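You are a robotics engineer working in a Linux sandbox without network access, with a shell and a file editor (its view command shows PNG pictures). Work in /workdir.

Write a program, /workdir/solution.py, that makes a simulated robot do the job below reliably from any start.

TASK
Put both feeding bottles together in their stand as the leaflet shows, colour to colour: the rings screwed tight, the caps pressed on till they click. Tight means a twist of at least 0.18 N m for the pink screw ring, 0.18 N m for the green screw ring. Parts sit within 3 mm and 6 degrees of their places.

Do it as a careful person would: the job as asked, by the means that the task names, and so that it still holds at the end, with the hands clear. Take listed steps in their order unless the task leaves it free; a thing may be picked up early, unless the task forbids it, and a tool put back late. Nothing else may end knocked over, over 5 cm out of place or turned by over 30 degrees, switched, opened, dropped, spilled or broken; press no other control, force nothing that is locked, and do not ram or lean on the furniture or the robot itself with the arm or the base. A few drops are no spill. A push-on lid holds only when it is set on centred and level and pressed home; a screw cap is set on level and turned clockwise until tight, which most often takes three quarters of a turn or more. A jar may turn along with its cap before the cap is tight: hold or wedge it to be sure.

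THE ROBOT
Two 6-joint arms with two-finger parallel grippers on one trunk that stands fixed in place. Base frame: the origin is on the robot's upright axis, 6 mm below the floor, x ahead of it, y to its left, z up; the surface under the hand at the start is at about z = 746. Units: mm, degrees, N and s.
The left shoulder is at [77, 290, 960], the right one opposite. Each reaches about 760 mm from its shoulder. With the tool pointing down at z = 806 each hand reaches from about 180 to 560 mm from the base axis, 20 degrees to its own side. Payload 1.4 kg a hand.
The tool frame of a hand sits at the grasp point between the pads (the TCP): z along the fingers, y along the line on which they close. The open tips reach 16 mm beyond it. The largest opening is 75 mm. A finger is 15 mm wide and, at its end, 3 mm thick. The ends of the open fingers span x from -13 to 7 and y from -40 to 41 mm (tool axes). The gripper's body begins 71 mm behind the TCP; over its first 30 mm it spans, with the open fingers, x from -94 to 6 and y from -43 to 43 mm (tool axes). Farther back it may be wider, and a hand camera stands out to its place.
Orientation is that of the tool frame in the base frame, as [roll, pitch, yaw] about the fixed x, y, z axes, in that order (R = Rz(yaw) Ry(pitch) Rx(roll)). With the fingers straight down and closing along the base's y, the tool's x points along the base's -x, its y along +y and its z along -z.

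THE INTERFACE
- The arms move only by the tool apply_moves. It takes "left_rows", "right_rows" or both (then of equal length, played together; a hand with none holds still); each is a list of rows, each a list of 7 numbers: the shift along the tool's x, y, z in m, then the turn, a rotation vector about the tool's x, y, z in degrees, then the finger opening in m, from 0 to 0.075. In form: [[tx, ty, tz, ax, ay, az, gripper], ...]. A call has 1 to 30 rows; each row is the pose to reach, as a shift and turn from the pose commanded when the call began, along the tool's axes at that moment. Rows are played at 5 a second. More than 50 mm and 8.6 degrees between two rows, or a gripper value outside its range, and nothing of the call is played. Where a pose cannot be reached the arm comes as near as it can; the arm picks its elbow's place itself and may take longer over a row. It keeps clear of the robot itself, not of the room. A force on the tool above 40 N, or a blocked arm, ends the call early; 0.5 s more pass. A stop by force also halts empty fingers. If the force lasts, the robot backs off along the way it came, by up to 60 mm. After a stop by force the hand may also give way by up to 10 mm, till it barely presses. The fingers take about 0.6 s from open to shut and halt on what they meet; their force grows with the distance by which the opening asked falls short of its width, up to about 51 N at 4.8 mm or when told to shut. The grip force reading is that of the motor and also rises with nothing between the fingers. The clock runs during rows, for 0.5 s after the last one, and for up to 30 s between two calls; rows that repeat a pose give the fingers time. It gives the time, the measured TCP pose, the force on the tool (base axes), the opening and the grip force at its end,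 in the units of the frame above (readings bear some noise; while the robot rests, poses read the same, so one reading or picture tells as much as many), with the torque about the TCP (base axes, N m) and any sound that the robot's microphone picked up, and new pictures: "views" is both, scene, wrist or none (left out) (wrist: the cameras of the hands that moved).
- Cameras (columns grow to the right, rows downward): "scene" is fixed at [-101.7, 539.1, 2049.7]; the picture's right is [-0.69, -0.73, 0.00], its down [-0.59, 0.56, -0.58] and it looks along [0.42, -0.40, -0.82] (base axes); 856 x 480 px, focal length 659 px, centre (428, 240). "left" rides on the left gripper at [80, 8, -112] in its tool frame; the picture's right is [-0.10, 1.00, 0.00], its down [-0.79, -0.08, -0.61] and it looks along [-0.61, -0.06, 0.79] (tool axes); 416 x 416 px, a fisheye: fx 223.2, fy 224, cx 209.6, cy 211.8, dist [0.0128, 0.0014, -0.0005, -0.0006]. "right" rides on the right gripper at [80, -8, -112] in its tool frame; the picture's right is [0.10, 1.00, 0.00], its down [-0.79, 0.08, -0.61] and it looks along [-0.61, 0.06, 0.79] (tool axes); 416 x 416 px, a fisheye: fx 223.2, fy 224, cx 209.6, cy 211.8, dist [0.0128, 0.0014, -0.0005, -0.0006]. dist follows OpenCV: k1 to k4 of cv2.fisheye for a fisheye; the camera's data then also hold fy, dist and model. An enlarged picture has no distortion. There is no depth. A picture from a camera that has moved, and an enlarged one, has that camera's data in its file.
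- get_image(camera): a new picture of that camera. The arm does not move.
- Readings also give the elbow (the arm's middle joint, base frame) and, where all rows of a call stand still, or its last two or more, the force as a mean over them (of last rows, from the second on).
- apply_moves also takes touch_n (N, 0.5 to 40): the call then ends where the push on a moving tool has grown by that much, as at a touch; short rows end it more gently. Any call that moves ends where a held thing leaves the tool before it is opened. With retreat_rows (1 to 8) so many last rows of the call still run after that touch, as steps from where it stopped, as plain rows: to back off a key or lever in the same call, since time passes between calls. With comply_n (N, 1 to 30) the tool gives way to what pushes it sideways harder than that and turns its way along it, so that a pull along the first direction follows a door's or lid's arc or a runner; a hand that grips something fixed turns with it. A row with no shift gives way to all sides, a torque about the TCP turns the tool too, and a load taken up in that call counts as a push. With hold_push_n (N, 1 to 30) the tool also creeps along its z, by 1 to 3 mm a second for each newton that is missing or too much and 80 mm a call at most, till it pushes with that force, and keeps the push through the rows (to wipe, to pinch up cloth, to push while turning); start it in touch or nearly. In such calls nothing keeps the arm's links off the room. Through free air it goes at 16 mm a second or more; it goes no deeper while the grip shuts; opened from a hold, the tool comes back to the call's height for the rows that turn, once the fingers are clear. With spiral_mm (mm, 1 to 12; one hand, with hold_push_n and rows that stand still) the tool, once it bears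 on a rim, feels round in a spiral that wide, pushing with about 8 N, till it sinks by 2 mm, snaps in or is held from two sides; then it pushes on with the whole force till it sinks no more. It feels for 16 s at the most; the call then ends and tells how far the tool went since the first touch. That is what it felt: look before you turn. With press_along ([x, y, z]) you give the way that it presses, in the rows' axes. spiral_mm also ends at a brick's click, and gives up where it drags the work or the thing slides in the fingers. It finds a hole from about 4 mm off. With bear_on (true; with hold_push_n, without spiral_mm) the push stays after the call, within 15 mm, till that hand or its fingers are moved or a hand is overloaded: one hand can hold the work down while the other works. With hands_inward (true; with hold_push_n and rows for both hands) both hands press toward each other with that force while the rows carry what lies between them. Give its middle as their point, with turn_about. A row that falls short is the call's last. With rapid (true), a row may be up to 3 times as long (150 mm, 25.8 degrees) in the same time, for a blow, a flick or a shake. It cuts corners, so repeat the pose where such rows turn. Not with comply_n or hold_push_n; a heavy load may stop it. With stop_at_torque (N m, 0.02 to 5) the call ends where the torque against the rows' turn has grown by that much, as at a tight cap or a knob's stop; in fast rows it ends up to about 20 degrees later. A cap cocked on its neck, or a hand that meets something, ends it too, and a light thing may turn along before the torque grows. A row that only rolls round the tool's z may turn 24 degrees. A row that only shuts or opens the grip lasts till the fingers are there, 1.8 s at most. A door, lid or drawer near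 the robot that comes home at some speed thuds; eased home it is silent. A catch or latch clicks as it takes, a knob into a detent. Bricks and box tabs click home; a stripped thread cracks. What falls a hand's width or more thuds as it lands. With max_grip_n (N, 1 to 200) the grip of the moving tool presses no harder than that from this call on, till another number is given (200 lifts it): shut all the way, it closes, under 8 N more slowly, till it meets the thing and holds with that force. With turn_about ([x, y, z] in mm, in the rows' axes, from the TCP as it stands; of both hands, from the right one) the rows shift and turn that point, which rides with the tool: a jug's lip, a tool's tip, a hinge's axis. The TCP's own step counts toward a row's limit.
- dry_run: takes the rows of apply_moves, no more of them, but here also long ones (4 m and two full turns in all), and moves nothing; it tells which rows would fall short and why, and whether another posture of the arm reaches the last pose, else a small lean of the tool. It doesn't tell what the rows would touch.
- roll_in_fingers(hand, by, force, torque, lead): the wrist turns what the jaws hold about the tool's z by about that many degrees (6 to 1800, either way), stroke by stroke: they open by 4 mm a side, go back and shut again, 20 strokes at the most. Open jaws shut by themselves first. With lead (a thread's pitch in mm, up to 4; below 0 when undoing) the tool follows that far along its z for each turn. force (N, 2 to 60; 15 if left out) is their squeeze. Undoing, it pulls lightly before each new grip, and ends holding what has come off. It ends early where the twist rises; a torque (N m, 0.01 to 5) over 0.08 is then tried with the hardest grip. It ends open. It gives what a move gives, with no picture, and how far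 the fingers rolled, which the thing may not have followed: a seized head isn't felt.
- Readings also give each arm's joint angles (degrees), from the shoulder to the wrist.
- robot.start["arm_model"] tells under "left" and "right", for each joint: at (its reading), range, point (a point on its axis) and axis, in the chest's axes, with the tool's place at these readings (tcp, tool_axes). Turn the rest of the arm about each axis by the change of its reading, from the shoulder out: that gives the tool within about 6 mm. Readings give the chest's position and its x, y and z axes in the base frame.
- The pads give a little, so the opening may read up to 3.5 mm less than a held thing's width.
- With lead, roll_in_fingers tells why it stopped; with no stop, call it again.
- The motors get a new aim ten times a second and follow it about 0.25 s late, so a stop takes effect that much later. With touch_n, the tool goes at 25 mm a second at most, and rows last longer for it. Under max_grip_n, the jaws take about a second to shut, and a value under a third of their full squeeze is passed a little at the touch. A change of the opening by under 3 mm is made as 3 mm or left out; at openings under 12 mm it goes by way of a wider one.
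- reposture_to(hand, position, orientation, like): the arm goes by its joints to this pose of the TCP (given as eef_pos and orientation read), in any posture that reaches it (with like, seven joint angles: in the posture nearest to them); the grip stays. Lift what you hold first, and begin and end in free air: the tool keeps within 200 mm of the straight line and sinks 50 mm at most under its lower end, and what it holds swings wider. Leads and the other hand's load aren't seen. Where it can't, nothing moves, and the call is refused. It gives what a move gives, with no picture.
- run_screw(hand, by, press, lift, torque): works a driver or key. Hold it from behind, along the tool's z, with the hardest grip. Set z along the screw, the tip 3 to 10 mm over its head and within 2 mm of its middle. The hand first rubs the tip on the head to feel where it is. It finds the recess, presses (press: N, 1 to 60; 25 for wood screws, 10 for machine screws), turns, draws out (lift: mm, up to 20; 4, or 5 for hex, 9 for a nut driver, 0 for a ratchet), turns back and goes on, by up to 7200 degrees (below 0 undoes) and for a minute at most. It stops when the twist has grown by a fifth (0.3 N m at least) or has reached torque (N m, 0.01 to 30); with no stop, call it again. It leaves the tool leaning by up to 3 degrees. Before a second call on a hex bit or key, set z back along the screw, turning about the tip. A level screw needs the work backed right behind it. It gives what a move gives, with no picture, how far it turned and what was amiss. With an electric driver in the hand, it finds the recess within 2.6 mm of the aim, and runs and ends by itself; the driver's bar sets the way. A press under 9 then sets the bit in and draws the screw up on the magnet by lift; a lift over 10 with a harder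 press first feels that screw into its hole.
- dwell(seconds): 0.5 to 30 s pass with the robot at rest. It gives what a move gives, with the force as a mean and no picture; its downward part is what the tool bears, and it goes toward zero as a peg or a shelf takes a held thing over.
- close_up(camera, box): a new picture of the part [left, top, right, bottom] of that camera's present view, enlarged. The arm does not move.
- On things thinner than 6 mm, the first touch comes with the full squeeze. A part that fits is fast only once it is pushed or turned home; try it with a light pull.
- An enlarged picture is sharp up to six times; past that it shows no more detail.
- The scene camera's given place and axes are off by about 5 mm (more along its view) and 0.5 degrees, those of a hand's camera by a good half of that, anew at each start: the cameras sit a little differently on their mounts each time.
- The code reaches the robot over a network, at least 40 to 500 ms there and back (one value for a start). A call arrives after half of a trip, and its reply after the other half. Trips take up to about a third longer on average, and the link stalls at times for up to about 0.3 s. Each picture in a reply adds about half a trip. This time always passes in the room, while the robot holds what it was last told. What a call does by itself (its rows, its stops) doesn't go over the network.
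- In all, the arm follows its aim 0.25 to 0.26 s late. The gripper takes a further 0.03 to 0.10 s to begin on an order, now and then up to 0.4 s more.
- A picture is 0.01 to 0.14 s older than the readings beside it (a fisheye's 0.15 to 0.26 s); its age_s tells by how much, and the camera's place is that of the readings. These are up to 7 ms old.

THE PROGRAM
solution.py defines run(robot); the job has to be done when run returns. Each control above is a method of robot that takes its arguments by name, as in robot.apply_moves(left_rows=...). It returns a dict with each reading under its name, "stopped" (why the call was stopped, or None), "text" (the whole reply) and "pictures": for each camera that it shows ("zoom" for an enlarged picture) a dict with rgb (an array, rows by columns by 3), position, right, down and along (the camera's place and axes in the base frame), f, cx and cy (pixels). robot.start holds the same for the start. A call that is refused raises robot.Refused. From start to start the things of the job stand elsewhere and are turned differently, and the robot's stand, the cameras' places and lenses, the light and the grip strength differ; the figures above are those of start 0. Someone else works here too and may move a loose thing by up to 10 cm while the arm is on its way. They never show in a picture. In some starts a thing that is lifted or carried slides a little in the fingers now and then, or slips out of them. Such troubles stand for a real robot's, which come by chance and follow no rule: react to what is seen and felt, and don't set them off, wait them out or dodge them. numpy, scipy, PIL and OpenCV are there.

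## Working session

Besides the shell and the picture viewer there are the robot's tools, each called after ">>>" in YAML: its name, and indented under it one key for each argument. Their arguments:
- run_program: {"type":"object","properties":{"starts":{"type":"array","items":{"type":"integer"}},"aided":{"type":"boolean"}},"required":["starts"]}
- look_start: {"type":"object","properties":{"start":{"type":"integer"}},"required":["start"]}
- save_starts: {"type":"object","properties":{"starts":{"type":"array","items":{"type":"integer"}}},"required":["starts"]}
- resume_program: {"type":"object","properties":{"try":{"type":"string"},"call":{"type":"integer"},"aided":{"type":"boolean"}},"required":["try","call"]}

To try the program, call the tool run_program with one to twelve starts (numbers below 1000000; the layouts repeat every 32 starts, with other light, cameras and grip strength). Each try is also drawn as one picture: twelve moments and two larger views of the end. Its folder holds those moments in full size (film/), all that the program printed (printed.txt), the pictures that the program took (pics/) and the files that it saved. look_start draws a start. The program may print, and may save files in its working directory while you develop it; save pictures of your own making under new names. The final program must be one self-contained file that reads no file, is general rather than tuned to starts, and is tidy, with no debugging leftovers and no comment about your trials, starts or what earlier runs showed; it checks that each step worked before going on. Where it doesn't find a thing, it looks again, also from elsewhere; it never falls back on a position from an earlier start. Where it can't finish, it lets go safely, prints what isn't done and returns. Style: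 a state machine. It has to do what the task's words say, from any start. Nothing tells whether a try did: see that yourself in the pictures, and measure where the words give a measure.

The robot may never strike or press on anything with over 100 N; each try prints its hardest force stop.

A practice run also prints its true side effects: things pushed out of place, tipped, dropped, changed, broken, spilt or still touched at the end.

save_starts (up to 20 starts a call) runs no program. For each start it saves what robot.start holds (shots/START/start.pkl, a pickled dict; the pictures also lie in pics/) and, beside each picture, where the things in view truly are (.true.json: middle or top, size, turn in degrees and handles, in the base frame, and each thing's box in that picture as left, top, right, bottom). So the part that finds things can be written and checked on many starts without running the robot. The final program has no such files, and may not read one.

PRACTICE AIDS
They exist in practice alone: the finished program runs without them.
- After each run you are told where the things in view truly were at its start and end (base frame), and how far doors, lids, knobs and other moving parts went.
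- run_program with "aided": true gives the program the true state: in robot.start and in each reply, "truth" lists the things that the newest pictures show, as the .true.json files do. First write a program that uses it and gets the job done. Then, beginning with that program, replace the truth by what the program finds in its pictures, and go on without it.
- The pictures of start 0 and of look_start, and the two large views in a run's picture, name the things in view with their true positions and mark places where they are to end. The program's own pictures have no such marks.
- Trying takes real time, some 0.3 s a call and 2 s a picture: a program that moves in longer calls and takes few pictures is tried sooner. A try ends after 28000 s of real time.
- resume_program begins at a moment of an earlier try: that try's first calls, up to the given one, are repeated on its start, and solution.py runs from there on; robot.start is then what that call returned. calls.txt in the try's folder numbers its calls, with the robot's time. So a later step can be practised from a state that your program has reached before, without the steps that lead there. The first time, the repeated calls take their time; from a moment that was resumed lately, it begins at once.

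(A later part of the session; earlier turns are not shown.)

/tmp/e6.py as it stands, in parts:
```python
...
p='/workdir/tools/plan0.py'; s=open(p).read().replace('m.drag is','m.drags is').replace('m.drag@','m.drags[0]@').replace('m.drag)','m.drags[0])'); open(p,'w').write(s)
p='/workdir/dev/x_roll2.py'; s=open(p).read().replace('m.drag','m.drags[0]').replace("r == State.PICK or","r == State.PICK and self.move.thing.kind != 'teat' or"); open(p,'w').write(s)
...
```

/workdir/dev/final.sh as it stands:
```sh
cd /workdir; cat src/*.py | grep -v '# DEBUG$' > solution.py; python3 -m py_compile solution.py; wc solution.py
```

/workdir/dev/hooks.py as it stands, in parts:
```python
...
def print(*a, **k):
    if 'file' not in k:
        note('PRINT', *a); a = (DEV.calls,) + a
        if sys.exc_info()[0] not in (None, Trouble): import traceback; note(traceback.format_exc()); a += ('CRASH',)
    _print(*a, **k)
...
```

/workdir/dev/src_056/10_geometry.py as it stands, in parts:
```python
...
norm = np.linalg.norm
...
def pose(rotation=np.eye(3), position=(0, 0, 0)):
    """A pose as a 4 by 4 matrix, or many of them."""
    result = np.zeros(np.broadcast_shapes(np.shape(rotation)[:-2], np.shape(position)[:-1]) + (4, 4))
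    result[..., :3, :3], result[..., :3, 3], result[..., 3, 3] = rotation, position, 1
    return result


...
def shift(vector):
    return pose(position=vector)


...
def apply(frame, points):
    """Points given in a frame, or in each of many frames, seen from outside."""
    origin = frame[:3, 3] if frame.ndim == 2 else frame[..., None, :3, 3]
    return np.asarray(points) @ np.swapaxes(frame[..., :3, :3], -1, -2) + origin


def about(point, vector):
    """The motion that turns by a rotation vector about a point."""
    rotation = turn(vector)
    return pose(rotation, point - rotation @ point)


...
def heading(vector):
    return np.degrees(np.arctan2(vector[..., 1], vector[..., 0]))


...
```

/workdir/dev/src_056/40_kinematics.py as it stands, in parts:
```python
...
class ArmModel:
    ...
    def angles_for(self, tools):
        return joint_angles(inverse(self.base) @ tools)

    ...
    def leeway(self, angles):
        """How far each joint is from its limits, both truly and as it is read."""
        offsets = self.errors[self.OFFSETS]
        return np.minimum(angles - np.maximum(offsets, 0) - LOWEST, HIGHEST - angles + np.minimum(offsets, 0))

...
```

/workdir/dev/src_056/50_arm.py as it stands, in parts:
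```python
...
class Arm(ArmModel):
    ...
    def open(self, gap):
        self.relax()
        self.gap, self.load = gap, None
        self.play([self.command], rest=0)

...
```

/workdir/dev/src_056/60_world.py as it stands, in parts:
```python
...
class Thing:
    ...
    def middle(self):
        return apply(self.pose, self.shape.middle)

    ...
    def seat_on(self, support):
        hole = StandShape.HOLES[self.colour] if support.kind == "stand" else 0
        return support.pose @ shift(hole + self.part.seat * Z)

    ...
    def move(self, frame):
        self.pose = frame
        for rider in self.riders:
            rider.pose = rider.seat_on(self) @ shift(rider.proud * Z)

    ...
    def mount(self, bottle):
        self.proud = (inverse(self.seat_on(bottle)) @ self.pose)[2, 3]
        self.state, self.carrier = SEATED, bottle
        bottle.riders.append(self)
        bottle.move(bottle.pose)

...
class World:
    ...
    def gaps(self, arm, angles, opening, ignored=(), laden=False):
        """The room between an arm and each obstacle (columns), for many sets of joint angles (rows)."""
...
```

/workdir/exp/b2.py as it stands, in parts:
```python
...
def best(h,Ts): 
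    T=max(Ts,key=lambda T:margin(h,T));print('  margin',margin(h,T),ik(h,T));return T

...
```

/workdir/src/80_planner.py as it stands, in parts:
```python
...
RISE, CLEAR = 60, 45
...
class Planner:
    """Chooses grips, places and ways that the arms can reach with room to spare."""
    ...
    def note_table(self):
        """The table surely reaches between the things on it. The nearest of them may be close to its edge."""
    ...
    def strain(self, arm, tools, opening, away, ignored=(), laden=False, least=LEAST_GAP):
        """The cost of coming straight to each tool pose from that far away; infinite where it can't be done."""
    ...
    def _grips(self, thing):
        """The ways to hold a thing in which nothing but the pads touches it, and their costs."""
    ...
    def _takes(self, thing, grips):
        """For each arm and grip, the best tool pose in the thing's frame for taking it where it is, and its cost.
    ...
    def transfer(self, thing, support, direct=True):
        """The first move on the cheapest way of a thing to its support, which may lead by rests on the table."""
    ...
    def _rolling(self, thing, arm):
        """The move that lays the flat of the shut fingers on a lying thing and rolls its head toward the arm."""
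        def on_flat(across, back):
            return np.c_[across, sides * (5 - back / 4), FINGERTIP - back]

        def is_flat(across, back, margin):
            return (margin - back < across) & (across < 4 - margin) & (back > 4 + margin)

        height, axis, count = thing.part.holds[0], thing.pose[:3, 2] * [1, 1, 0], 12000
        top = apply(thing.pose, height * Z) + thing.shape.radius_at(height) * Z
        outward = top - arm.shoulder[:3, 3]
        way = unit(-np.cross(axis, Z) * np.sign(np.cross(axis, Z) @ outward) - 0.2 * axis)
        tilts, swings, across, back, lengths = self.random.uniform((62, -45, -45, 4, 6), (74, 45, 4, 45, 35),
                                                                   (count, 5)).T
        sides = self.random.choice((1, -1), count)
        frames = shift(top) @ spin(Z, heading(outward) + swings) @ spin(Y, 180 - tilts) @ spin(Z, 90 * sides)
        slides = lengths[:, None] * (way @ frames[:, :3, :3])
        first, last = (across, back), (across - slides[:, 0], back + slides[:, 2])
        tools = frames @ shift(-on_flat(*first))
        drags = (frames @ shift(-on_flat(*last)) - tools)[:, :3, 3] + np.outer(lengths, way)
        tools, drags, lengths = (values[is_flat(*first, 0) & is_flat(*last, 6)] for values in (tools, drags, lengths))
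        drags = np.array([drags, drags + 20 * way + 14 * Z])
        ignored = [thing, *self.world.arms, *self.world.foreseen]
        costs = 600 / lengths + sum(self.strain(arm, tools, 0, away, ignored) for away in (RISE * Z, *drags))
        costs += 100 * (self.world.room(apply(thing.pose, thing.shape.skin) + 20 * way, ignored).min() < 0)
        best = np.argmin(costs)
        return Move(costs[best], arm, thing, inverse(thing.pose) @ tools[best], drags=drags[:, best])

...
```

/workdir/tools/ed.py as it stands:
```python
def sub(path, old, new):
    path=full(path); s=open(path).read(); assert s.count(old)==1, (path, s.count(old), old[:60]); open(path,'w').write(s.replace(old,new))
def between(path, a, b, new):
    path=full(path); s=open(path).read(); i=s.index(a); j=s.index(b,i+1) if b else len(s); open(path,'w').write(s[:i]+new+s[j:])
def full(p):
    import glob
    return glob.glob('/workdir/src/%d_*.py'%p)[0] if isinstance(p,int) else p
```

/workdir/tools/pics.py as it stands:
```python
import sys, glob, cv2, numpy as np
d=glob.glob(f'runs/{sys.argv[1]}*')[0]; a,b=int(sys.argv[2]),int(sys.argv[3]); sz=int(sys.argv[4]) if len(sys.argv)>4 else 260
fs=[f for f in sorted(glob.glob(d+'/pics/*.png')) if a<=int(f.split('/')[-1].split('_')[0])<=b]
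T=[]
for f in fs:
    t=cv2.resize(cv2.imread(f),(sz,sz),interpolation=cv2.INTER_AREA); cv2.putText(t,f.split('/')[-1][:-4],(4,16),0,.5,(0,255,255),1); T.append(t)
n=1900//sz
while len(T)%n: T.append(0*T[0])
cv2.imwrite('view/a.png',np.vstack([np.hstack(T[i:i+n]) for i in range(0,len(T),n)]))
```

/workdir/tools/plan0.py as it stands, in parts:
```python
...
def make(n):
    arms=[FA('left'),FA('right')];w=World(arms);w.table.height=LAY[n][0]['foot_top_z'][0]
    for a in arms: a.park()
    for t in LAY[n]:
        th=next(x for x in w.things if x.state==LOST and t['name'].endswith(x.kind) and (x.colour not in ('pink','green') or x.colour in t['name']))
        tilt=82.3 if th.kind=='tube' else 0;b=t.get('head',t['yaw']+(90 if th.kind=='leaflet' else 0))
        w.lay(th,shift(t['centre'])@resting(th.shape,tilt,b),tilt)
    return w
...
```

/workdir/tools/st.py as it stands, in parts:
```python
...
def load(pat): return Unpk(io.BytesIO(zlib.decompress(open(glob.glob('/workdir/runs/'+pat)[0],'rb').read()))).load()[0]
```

View /workdir/view/a.png

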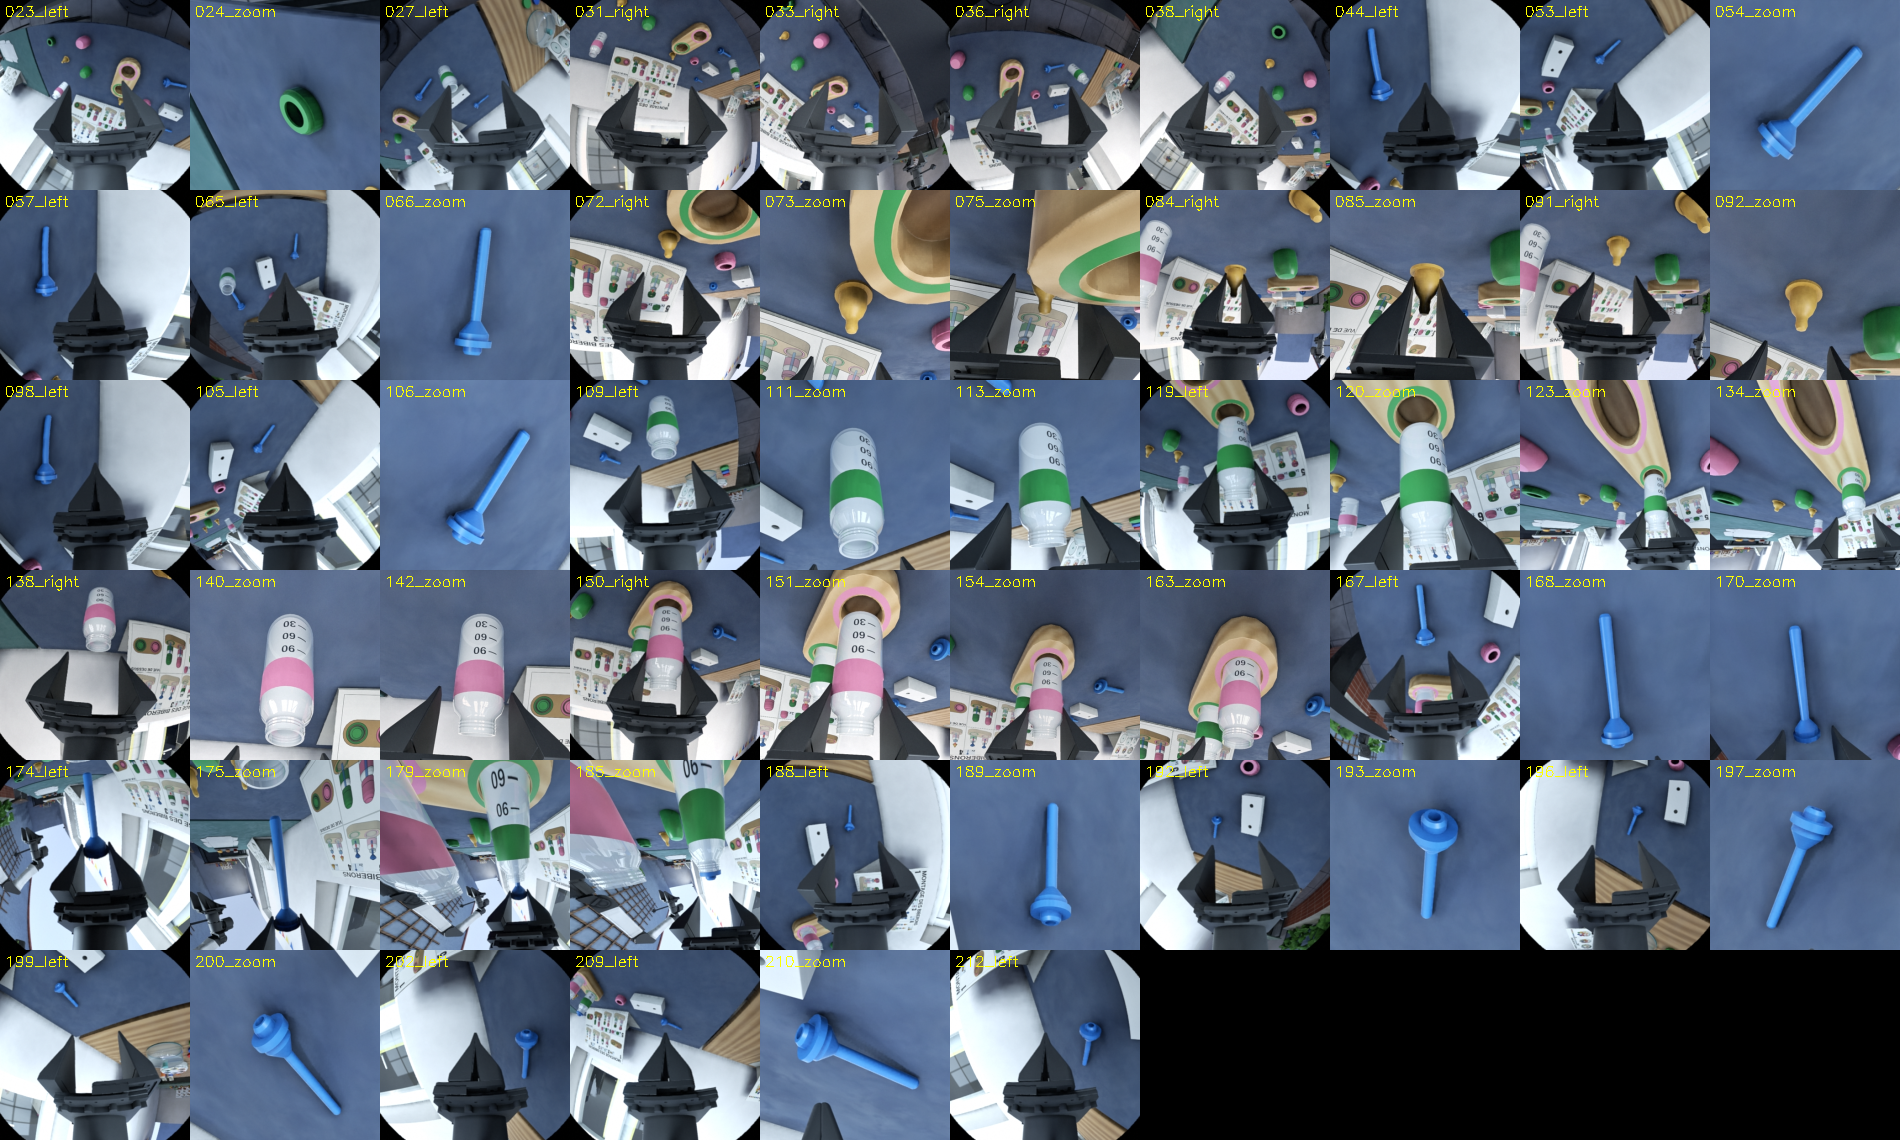

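```bash
cd /workdir && python3 - <<'E'
import glob,json,collections
far=[]
for d in glob.glob('/workdir/shots/[0-9]*'):
    seen={}
    for f in glob.glob(d+'/pics/*.true.json'):
        j=json.load(open(f)); j=j['things'] if isinstance(j,dict) else j
        for t in j:
            if any(k in t['name'] for k in('tube','teat','ring','feeding')) and 'centre' in t: seen[tuple(t['centre'])]=t['name']
    s=int(d.split('/')[-1])
    far+=[(c[0],c[1],n,s,s%32) for c,n in seen.items()]
for x in sorted(far,reverse=True)[:14]: print(x)
E
cat tools/plan0.py | head -30; python3 tools/pics.py 059_start1056 213 300 190
```

```text
(796.0, 297.0, 'blue vent tube', 128, 0)
(796.0, 297.0, 'blue vent tube', 32, 0)
(796.0, 297.0, 'blue vent tube', 0, 0)
(796.0, 296.0, 'blue vent tube', 160, 0)
(796.0, 296.0, 'blue vent tube', 96, 0)
(796.0, 296.0, 'blue vent tube', 64, 0)
(774.0, 170.0, 'blue vent tube', 122, 26)
(774.0, 170.0, 'blue vent tube', 90, 26)
(747.0, -340.0, 'amber teat', 118, 22)
(747.0, -340.0, 'amber teat', 86, 22)
(747.0, -340.0, 'amber teat', 54, 22)
(740.0, 268.0, 'blue vent tube', 162, 2)
(740.0, 268.0, 'blue vent tube', 98, 2)
(740.0, 268.0, 'blue vent tube', 66, 2)
import sys,pickle,time;sys.path.insert(0,'/workdir/tools');import lib;S=lib.load();from sol import *
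np.set_printoptions(suppress=True,precision=0,linewidth=200)
LAY=pickle.load(open('/workdir/shots/layouts.pkl','rb'))
class FA(ArmModel):
    SWEEP=Arm.SWEEP;gap=75;take=Arm.take
    def goto(s,q): s.readings=s.readings_for(q);s.torques=weight_torques(s.readings);s.nudge(0)
    def park(s): s.goto(joint_angles(spin(Z,45*s.side)@shift((270,0,50))@spin(Y,170)))
def make(n):
    arms=[FA('left'),FA('right')];w=World(arms);w.table.height=LAY[n][0]['foot_top_z'][0]
    for a in arms: a.park()
    for t in LAY[n]:
        th=next(x for x in w.things if x.state==LOST and t['name'].endswith(x.kind) and (x.colour not in ('pink','green') or x.colour in t['name']))
        tilt=82.3 if th.kind=='tube' else 0;b=t.get('head',t['yaw']+(90 if th.kind=='leaflet' else 0))
        w.lay(th,shift(t['centre'])@resting(th.shape,tilt,b),tilt)
    return w
def alpha(m): 
    g=m.grip;return np.degrees(np.arctan2(-g[2,0],-g[2,2]))
def rolled(m):
    t=m.thing;P=t.pose;apex=apply(P,-30*Z);L=m.drags[0]@np.cross(Z,P[:3,2])/2;t.move(shift((m.drags[0]@P[:3,2])*P[:3,2]*[1,1,0]*.5)@about(apex,np.degrees(L/130)*.75*Z)@P)
    return f'ROLL{norm(m.drags[0]):.0f}:{m.cost:.0f}>{heading(t.pose[:3,2]):.0f}'
def main(n):
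    w=make(n);p=Planner(w);p.note_table();t0=time.time();out=[]
    for _ in range(15):
        ms=p.rescue()
        if not ms: break
        m=ms[0]
        if m.drags is not None: out.append('R'+rolled(m));continue
        out.append(f'RESCUE {m.thing.kind} {alpha(m):.0f}:{m.cost:.0f}');m.thing.move(m.rest)
    for kind in PARTS:
        todo=[t for t in w.parts if t.kind==kind];free=list(w.parts[:2])
```

View /workdir/view/a.png

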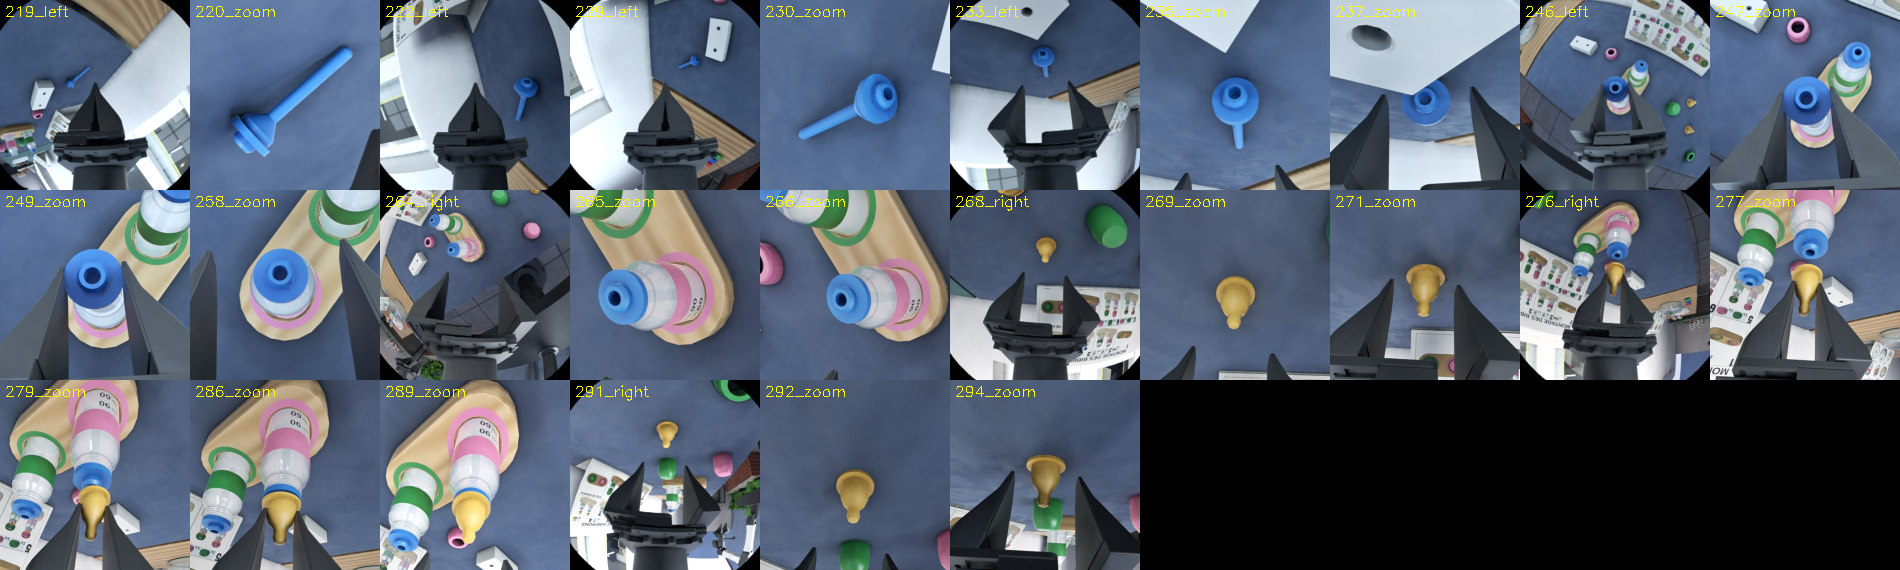

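```bash
cd /workdir && export OMP_NUM_THREADS=1 OPENBLAS_NUM_THREADS=1 && cat > tools/rollmap.py <<'E'
import sys; sys.path.insert(0,'/workdir/tools'); from plan0 import *
n=int(sys.argv[1]); w=make(n); p=Planner(w); p.note_table()
for b in w.bottles: b.move(b.seat_on(w.stand))
t=max(w.parts[2:4],key=lambda t:t.middle[0]); o=[x for x in w.parts[2:4] if x is not t][0]; o.move(o.seat_on(w.bottles[1])); o.mount(w.bottles[1])
P=shift((float(sys.argv[2]),0,0))@t.pose; apex=apply(P,-30*Z); s=1 if apply(about(apex,5*Z)@P,100*Z)[0]<apply(P,100*Z)[0] else -1
for a in range(0,130,10):
    t.move(about(apex,s*a*Z)@P); st=p._takes(t,p._grips(t)[0])[1].min(); m=p.transfer(t,w.bottles[0]); r=p._rolling(t,w.arms[0])
    print(a,t.middle,round(heading(t.pose[:3,2])),'take %.0f move %.0f'%(st,m.cost),m.drags is not None,'roll %.0f'%r.cost,flush=True)
E
(timeout 570 python3 tools/rollmap.py 0 0 > /tmp/a.txt 2>&1 & timeout 570 python3 tools/rollmap.py 0 -12 > /tmp/b.txt 2>&1; wait; paste /tmp/a.txt /tmp/b.txt)
```

```text
0 [796. 297. 758.] -108 take inf move 59 True roll 69	0 [784. 297. 758.] -108 take inf move 112 True roll 94
10 [782. 303. 758.] -118 take inf move inf False roll inf	10 [770. 303. 758.] -118 take inf move inf False roll inf
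20 [770. 311. 758.] -128 take inf move 106 True roll 95	20 [758. 311. 758.] -128 take inf move 72 True roll 77
30 [759. 321. 758.] -138 take inf move 52 True roll 50	30 [747. 321. 758.] -138 take inf move 58 True roll 50
40 [750. 333. 758.] -148 take 14 move 25 False roll 35	40 [738. 333. 758.] -148 take 8 move 19 False roll 42
50 [743. 346. 758.] -158 take 6 move 18 False roll 33	50 [731. 346. 758.] -158 take 5 move 16 False roll 39
60 [739. 360. 758.] -168 take 3 move 14 False roll 29	60 [727. 360. 758.] -168 take 6 move 17 False roll 29
70 [737. 375. 758.] -178 take 2 move 13 False roll 29	70 [725. 375. 758.] -178 take 2 move 13 False roll 30
80 [738. 390. 758.] 172 take 2 move 14 False roll 26	80 [726. 390. 758.] 172 take 2 move 13 False roll 27
90 [741. 404. 758.] 162 take 2 move 14 False roll 28	90 [729. 404. 758.] 162 take 2 move 14 False roll 26
100 [747. 418. 758.] 152 take 6 move 18 False roll 29	100 [735. 418. 758.] 152 take 5 move 17 False roll 28
110 [755. 430. 758.] 142 take inf move 30 True roll 29	110 [743. 430. 758.] 142 take 17 move 29 False roll 29
120 [765. 441. 758.] 132 take inf move 29 True roll 27	120 [753. 441. 758.] 132 take inf move 26 True roll 28
```

```bash
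cd /workdir && export OMP_NUM_THREADS=1 OPENBLAS_NUM_THREADS=1 && cat > tools/rollwhy.py <<'E'
import sys; sys.path.insert(0,'/workdir/tools'); from plan0 import *
w=make(0); p=Planner(w); p.note_table()
for b in w.bottles: b.move(b.seat_on(w.stand))
t=max(w.parts[2:4],key=lambda t:t.middle[0]); o=[x for x in w.parts[2:4] if x is not t][0]; o.move(o.seat_on(w.bottles[1])); o.mount(w.bottles[1])
P=t.pose; apex=apply(P,-30*Z); s=1 if apply(about(apex,5*Z)@P,100*Z)[0]<apply(P,100*Z)[0] else -1
arm=w.arms[0]; print('leaflet',w.leaflet.middle,'block',w.block.middle)
for a in (0,4,8,12,16,20):
    t.move(about(apex,s*a*Z)@P); out=[]
    for ig in (None,None,None,w.block,w.leaflet):
        if ig: keep=ig.pose; ig.pose=None
        r=p._rolling(t,arm); out.append(f'{r.cost:.0f}/{norm(r.drags[0]):.0f}')
        if ig: ig.pose=keep
        elif r.cost<np.inf: best=r; T=t.pose@r.grip
    print(a,apply(t.pose,101*Z),out)
    for F in (T,shift(best.drags[0])@T,shift(best.drags[1])@T):
        q=arm.angles_for(F); g=w.gaps(arm,q[None],0,[t,*w.arms])[0]; print('    ',q,'leeway',arm.leeway(q),'gaps tbl,own,shelf,leaf,stand,block',g[:6])
E
python3 tools/rollwhy.py
```

```text
Traceback (most recent call last):
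  File "/workdir/tools/rollwhy.py", line 6, in <module>
    arm=w.arms[0]; print('leaflet',w.leaflet.middle,'block',w.block.middle)
                                   ^^^^^^^^^^^^^^^^
  File "/workdir/tools/../src/60_world.py", line 32, in middle
    return apply(self.pose, self.shape.middle)
  File "/workdir/tools/../src/10_geometry.py", line 68, in apply
    origin = frame[:3, 3] if frame.ndim == 2 else frame[..., None, :3, 3]
                             ^^^^^^^^^^
AttributeError: 'NoneType' object has no attribute 'ndim'
```

```bash
cd /workdir && export OMP_NUM_THREADS=1 OPENBLAS_NUM_THREADS=1 && sed -i "s/^w=make(0); p=Planner(w)/w=make(0); w.lay(w.leaflet,shift((835,-10,0))@resting(w.leaflet.shape,0,0),0); import st; j=st.load('044_start64\/st\/00[3-4]*_CHOOSE'); w.leaflet.pose=j.world.leaflet.pose; np.set_printoptions(precision=0); p=Planner(w)/" tools/rollwhy.py && python3 tools/rollwhy.py
```

```text
leaflet [ 812. -135.  870.] block [620. 244. 764.]
0 [782. 255. 764.] ['67/26', '71/23', '74/25', '32/66', '64/26']
     [ -3.  92. -61. -97.   7.  94.] leeway [137.  23.  10.  74.  78.  22.] gaps tbl,own,shelf,leaf,stand,block [ 12. 103.  45.  45.  45.  16.]
     [  -2.   82.  -39. -108.    6.   93.] leeway [138.  33.  32.  63.  79.  23.] gaps tbl,own,shelf,leaf,stand,block [ 13. 102.  45.  45.  45.   8.]
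     [  -1.   75.  -27. -113.    5.   93.] leeway [139.  40.  44.  58.  80.  23.] gaps tbl,own,shelf,leaf,stand,block [ 27. 101.  45.  45.  45.   5.]
4 [774. 258. 764.] ['71/24', '81/19', '76/20', '29/65', '76/24']
     [ -5.  89. -55. -95.  -4. -92.] leeway [135.  26.  16.  75.  81.  24.] gaps tbl,own,shelf,leaf,stand,block [ 14. 100.  45.  45.  45.  13.]
     [  -4.   81.  -40. -103.   -5.  -92.] leeway [136.  34.  31.  67.  80.  24.] gaps tbl,own,shelf,leaf,stand,block [ 16. 101.  45.  45.  45.  13.]
     [  -3.   74.  -28. -108.   -6.  -93.] leeway [137.  41.  43.  63.  79.  23.] gaps tbl,own,shelf,leaf,stand,block [ 30. 101.  45.  45.  45.   5.]
8 [766. 261. 764.] ['98/15', '109/13', '95/16', '30/66', '85/21']
     [ -8.  87. -50. -99.   7. -86.] leeway [132.  28.  21.  71.  78.  30.] gaps tbl,own,shelf,leaf,stand,block [14. 89. 45. 45. 45. 10.]
     [  -8.   81.  -39. -105.    7.  -86.] leeway [132.  34.  32.  66.  78.  30.] gaps tbl,own,shelf,leaf,stand,block [15. 90. 45. 45. 45. 11.]
     [  -7.   74.  -28. -110.    6.  -87.] leeway [133.  41.  43.  61.  79.  29.] gaps tbl,own,shelf,leaf,stand,block [29. 91. 45. 45. 45.  4.]
12 [758. 266. 764.] ['inf/54', 'inf/13', 'inf/39', '26/65', 'inf/36']
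     [ -8.  87. -50. -99.   7. -86.] leeway [132.  28.  21.  71.  78.  30.] gaps tbl,own,shelf,leaf,stand,block [14. 89. 45. 45. 45. 10.]
     [  -8.   81.  -39. -105.    7.  -86.] leeway [132.  34.  32.  66.  78.  30.] gaps tbl,own,shelf,leaf,stand,block [15. 90. 45. 45. 45. 11.]
     [  -7.   74.  -28. -110.    6.  -87.] leeway [133.  41.  43.  61.  79.  29.] gaps tbl,own,shelf,leaf,stand,block [29. 91. 45. 45. 45.  4.]
16 [750. 270. 764.] ['105/17', '91/21', 'inf/17', '27/62', '75/39']
     [  8.  92. -61. -91. -39.  71.] leeway [132.  23.  10.  79.  46.  45.] gaps tbl,own,shelf,leaf,stand,block [13. 56. 45. 45. 45.  5.]
     [ 10.  85. -47. -98. -41.  70.] leeway [130.  30.  24.  73.  44.  46.] gaps tbl,own,shelf,leaf,stand,block [14. 54. 45. 45. 45.  9.]
     [  12.   79.  -38. -100.  -42.   68.] leeway [128.  36.  33.  70.  43.  48.] gaps tbl,own,shelf,leaf,stand,block [28. 53. 45. 45. 45. 13.]
20 [742. 276. 764.] ['67/44', '74/44', '82/29', '27/66', '72/53']
     [  7.  94. -66. -86. -36.  71.] leeway [133.  21.   5.  82.  49.  45.] gaps tbl,own,shelf,leaf,stand,block [13. 60. 42. 45. 45.  3.]
     [ 10.  84. -47. -95. -38.  69.] leeway [130.  31.  24.  75.  47.  47.] gaps tbl,own,shelf,leaf,stand,block [16. 58. 45. 45. 45. 10.]
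     [ 12.  78. -38. -97. -39.  68.] leeway [128.  37.  33.  73.  46.  48.] gaps tbl,own,shelf,leaf,stand,block [30. 57. 45. 45. 45. 17.]
```

```bash
cd /workdir && export OMP_NUM_THREADS=1 OPENBLAS_NUM_THREADS=1 && python3 - <<'E'
import sys; sys.path.insert(0,'tools')
from ed import *
sub(80,'thing.pose[:3, 2] * [1, 1, 0], 12000','thing.pose[:3, 2] * [1, 1, 0], 24000')
sub(80,'''        drags = np.array([drags, drags + 20 * way + 14 * Z])
''','''        run_offs = self.random.choice((20, 6), len(lengths))
        drags = np.array([drags, drags + np.outer(run_offs, way) + 14 * Z])
''')
sub(80,'''        costs = 600 / lengths + sum(self.strain(arm, tools, 0, away, ignored) for away in (RISE * Z, *drags))
''','''        costs = (600 / lengths + (20 - run_offs) * 2
                 + sum(self.strain(arm, tools, 0, away, ignored) for away in (RISE * Z, *drags)))
''')
E
time python3 tools/rollwhy.py | grep -v leeway
```

```text
leaflet [ 812. -135.  870.] block [620. 244. 764.]
0 [782. 255. 764.] ['73/22', '65/30', '65/28', '33/54', '67/28']
4 [774. 258. 764.] ['79/19', '82/19', '73/22', '28/64', '84/18']
8 [766. 261. 764.] ['95/26', '93/26', '96/24', '28/62', '94/25']
12 [758. 266. 764.] ['114/20', '95/21', '113/18', '28/69', '110/19']
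16 [750. 270. 764.] ['153/12', '107/16', '116/14', '27/66', '92/51']
20 [742. 276. 764.] ['72/29', '93/46', '82/30', '26/66', '64/41']
real	0m32.029s
user	0m30.786s
sys	0m0.801s
```

```bash
cd /workdir && bash dev/final.sh && cp solution.py dev/final_060.py && awk 'length>120' solution.py | wc -l
```

```text
  2416  13946 121731 solution.py
0
```

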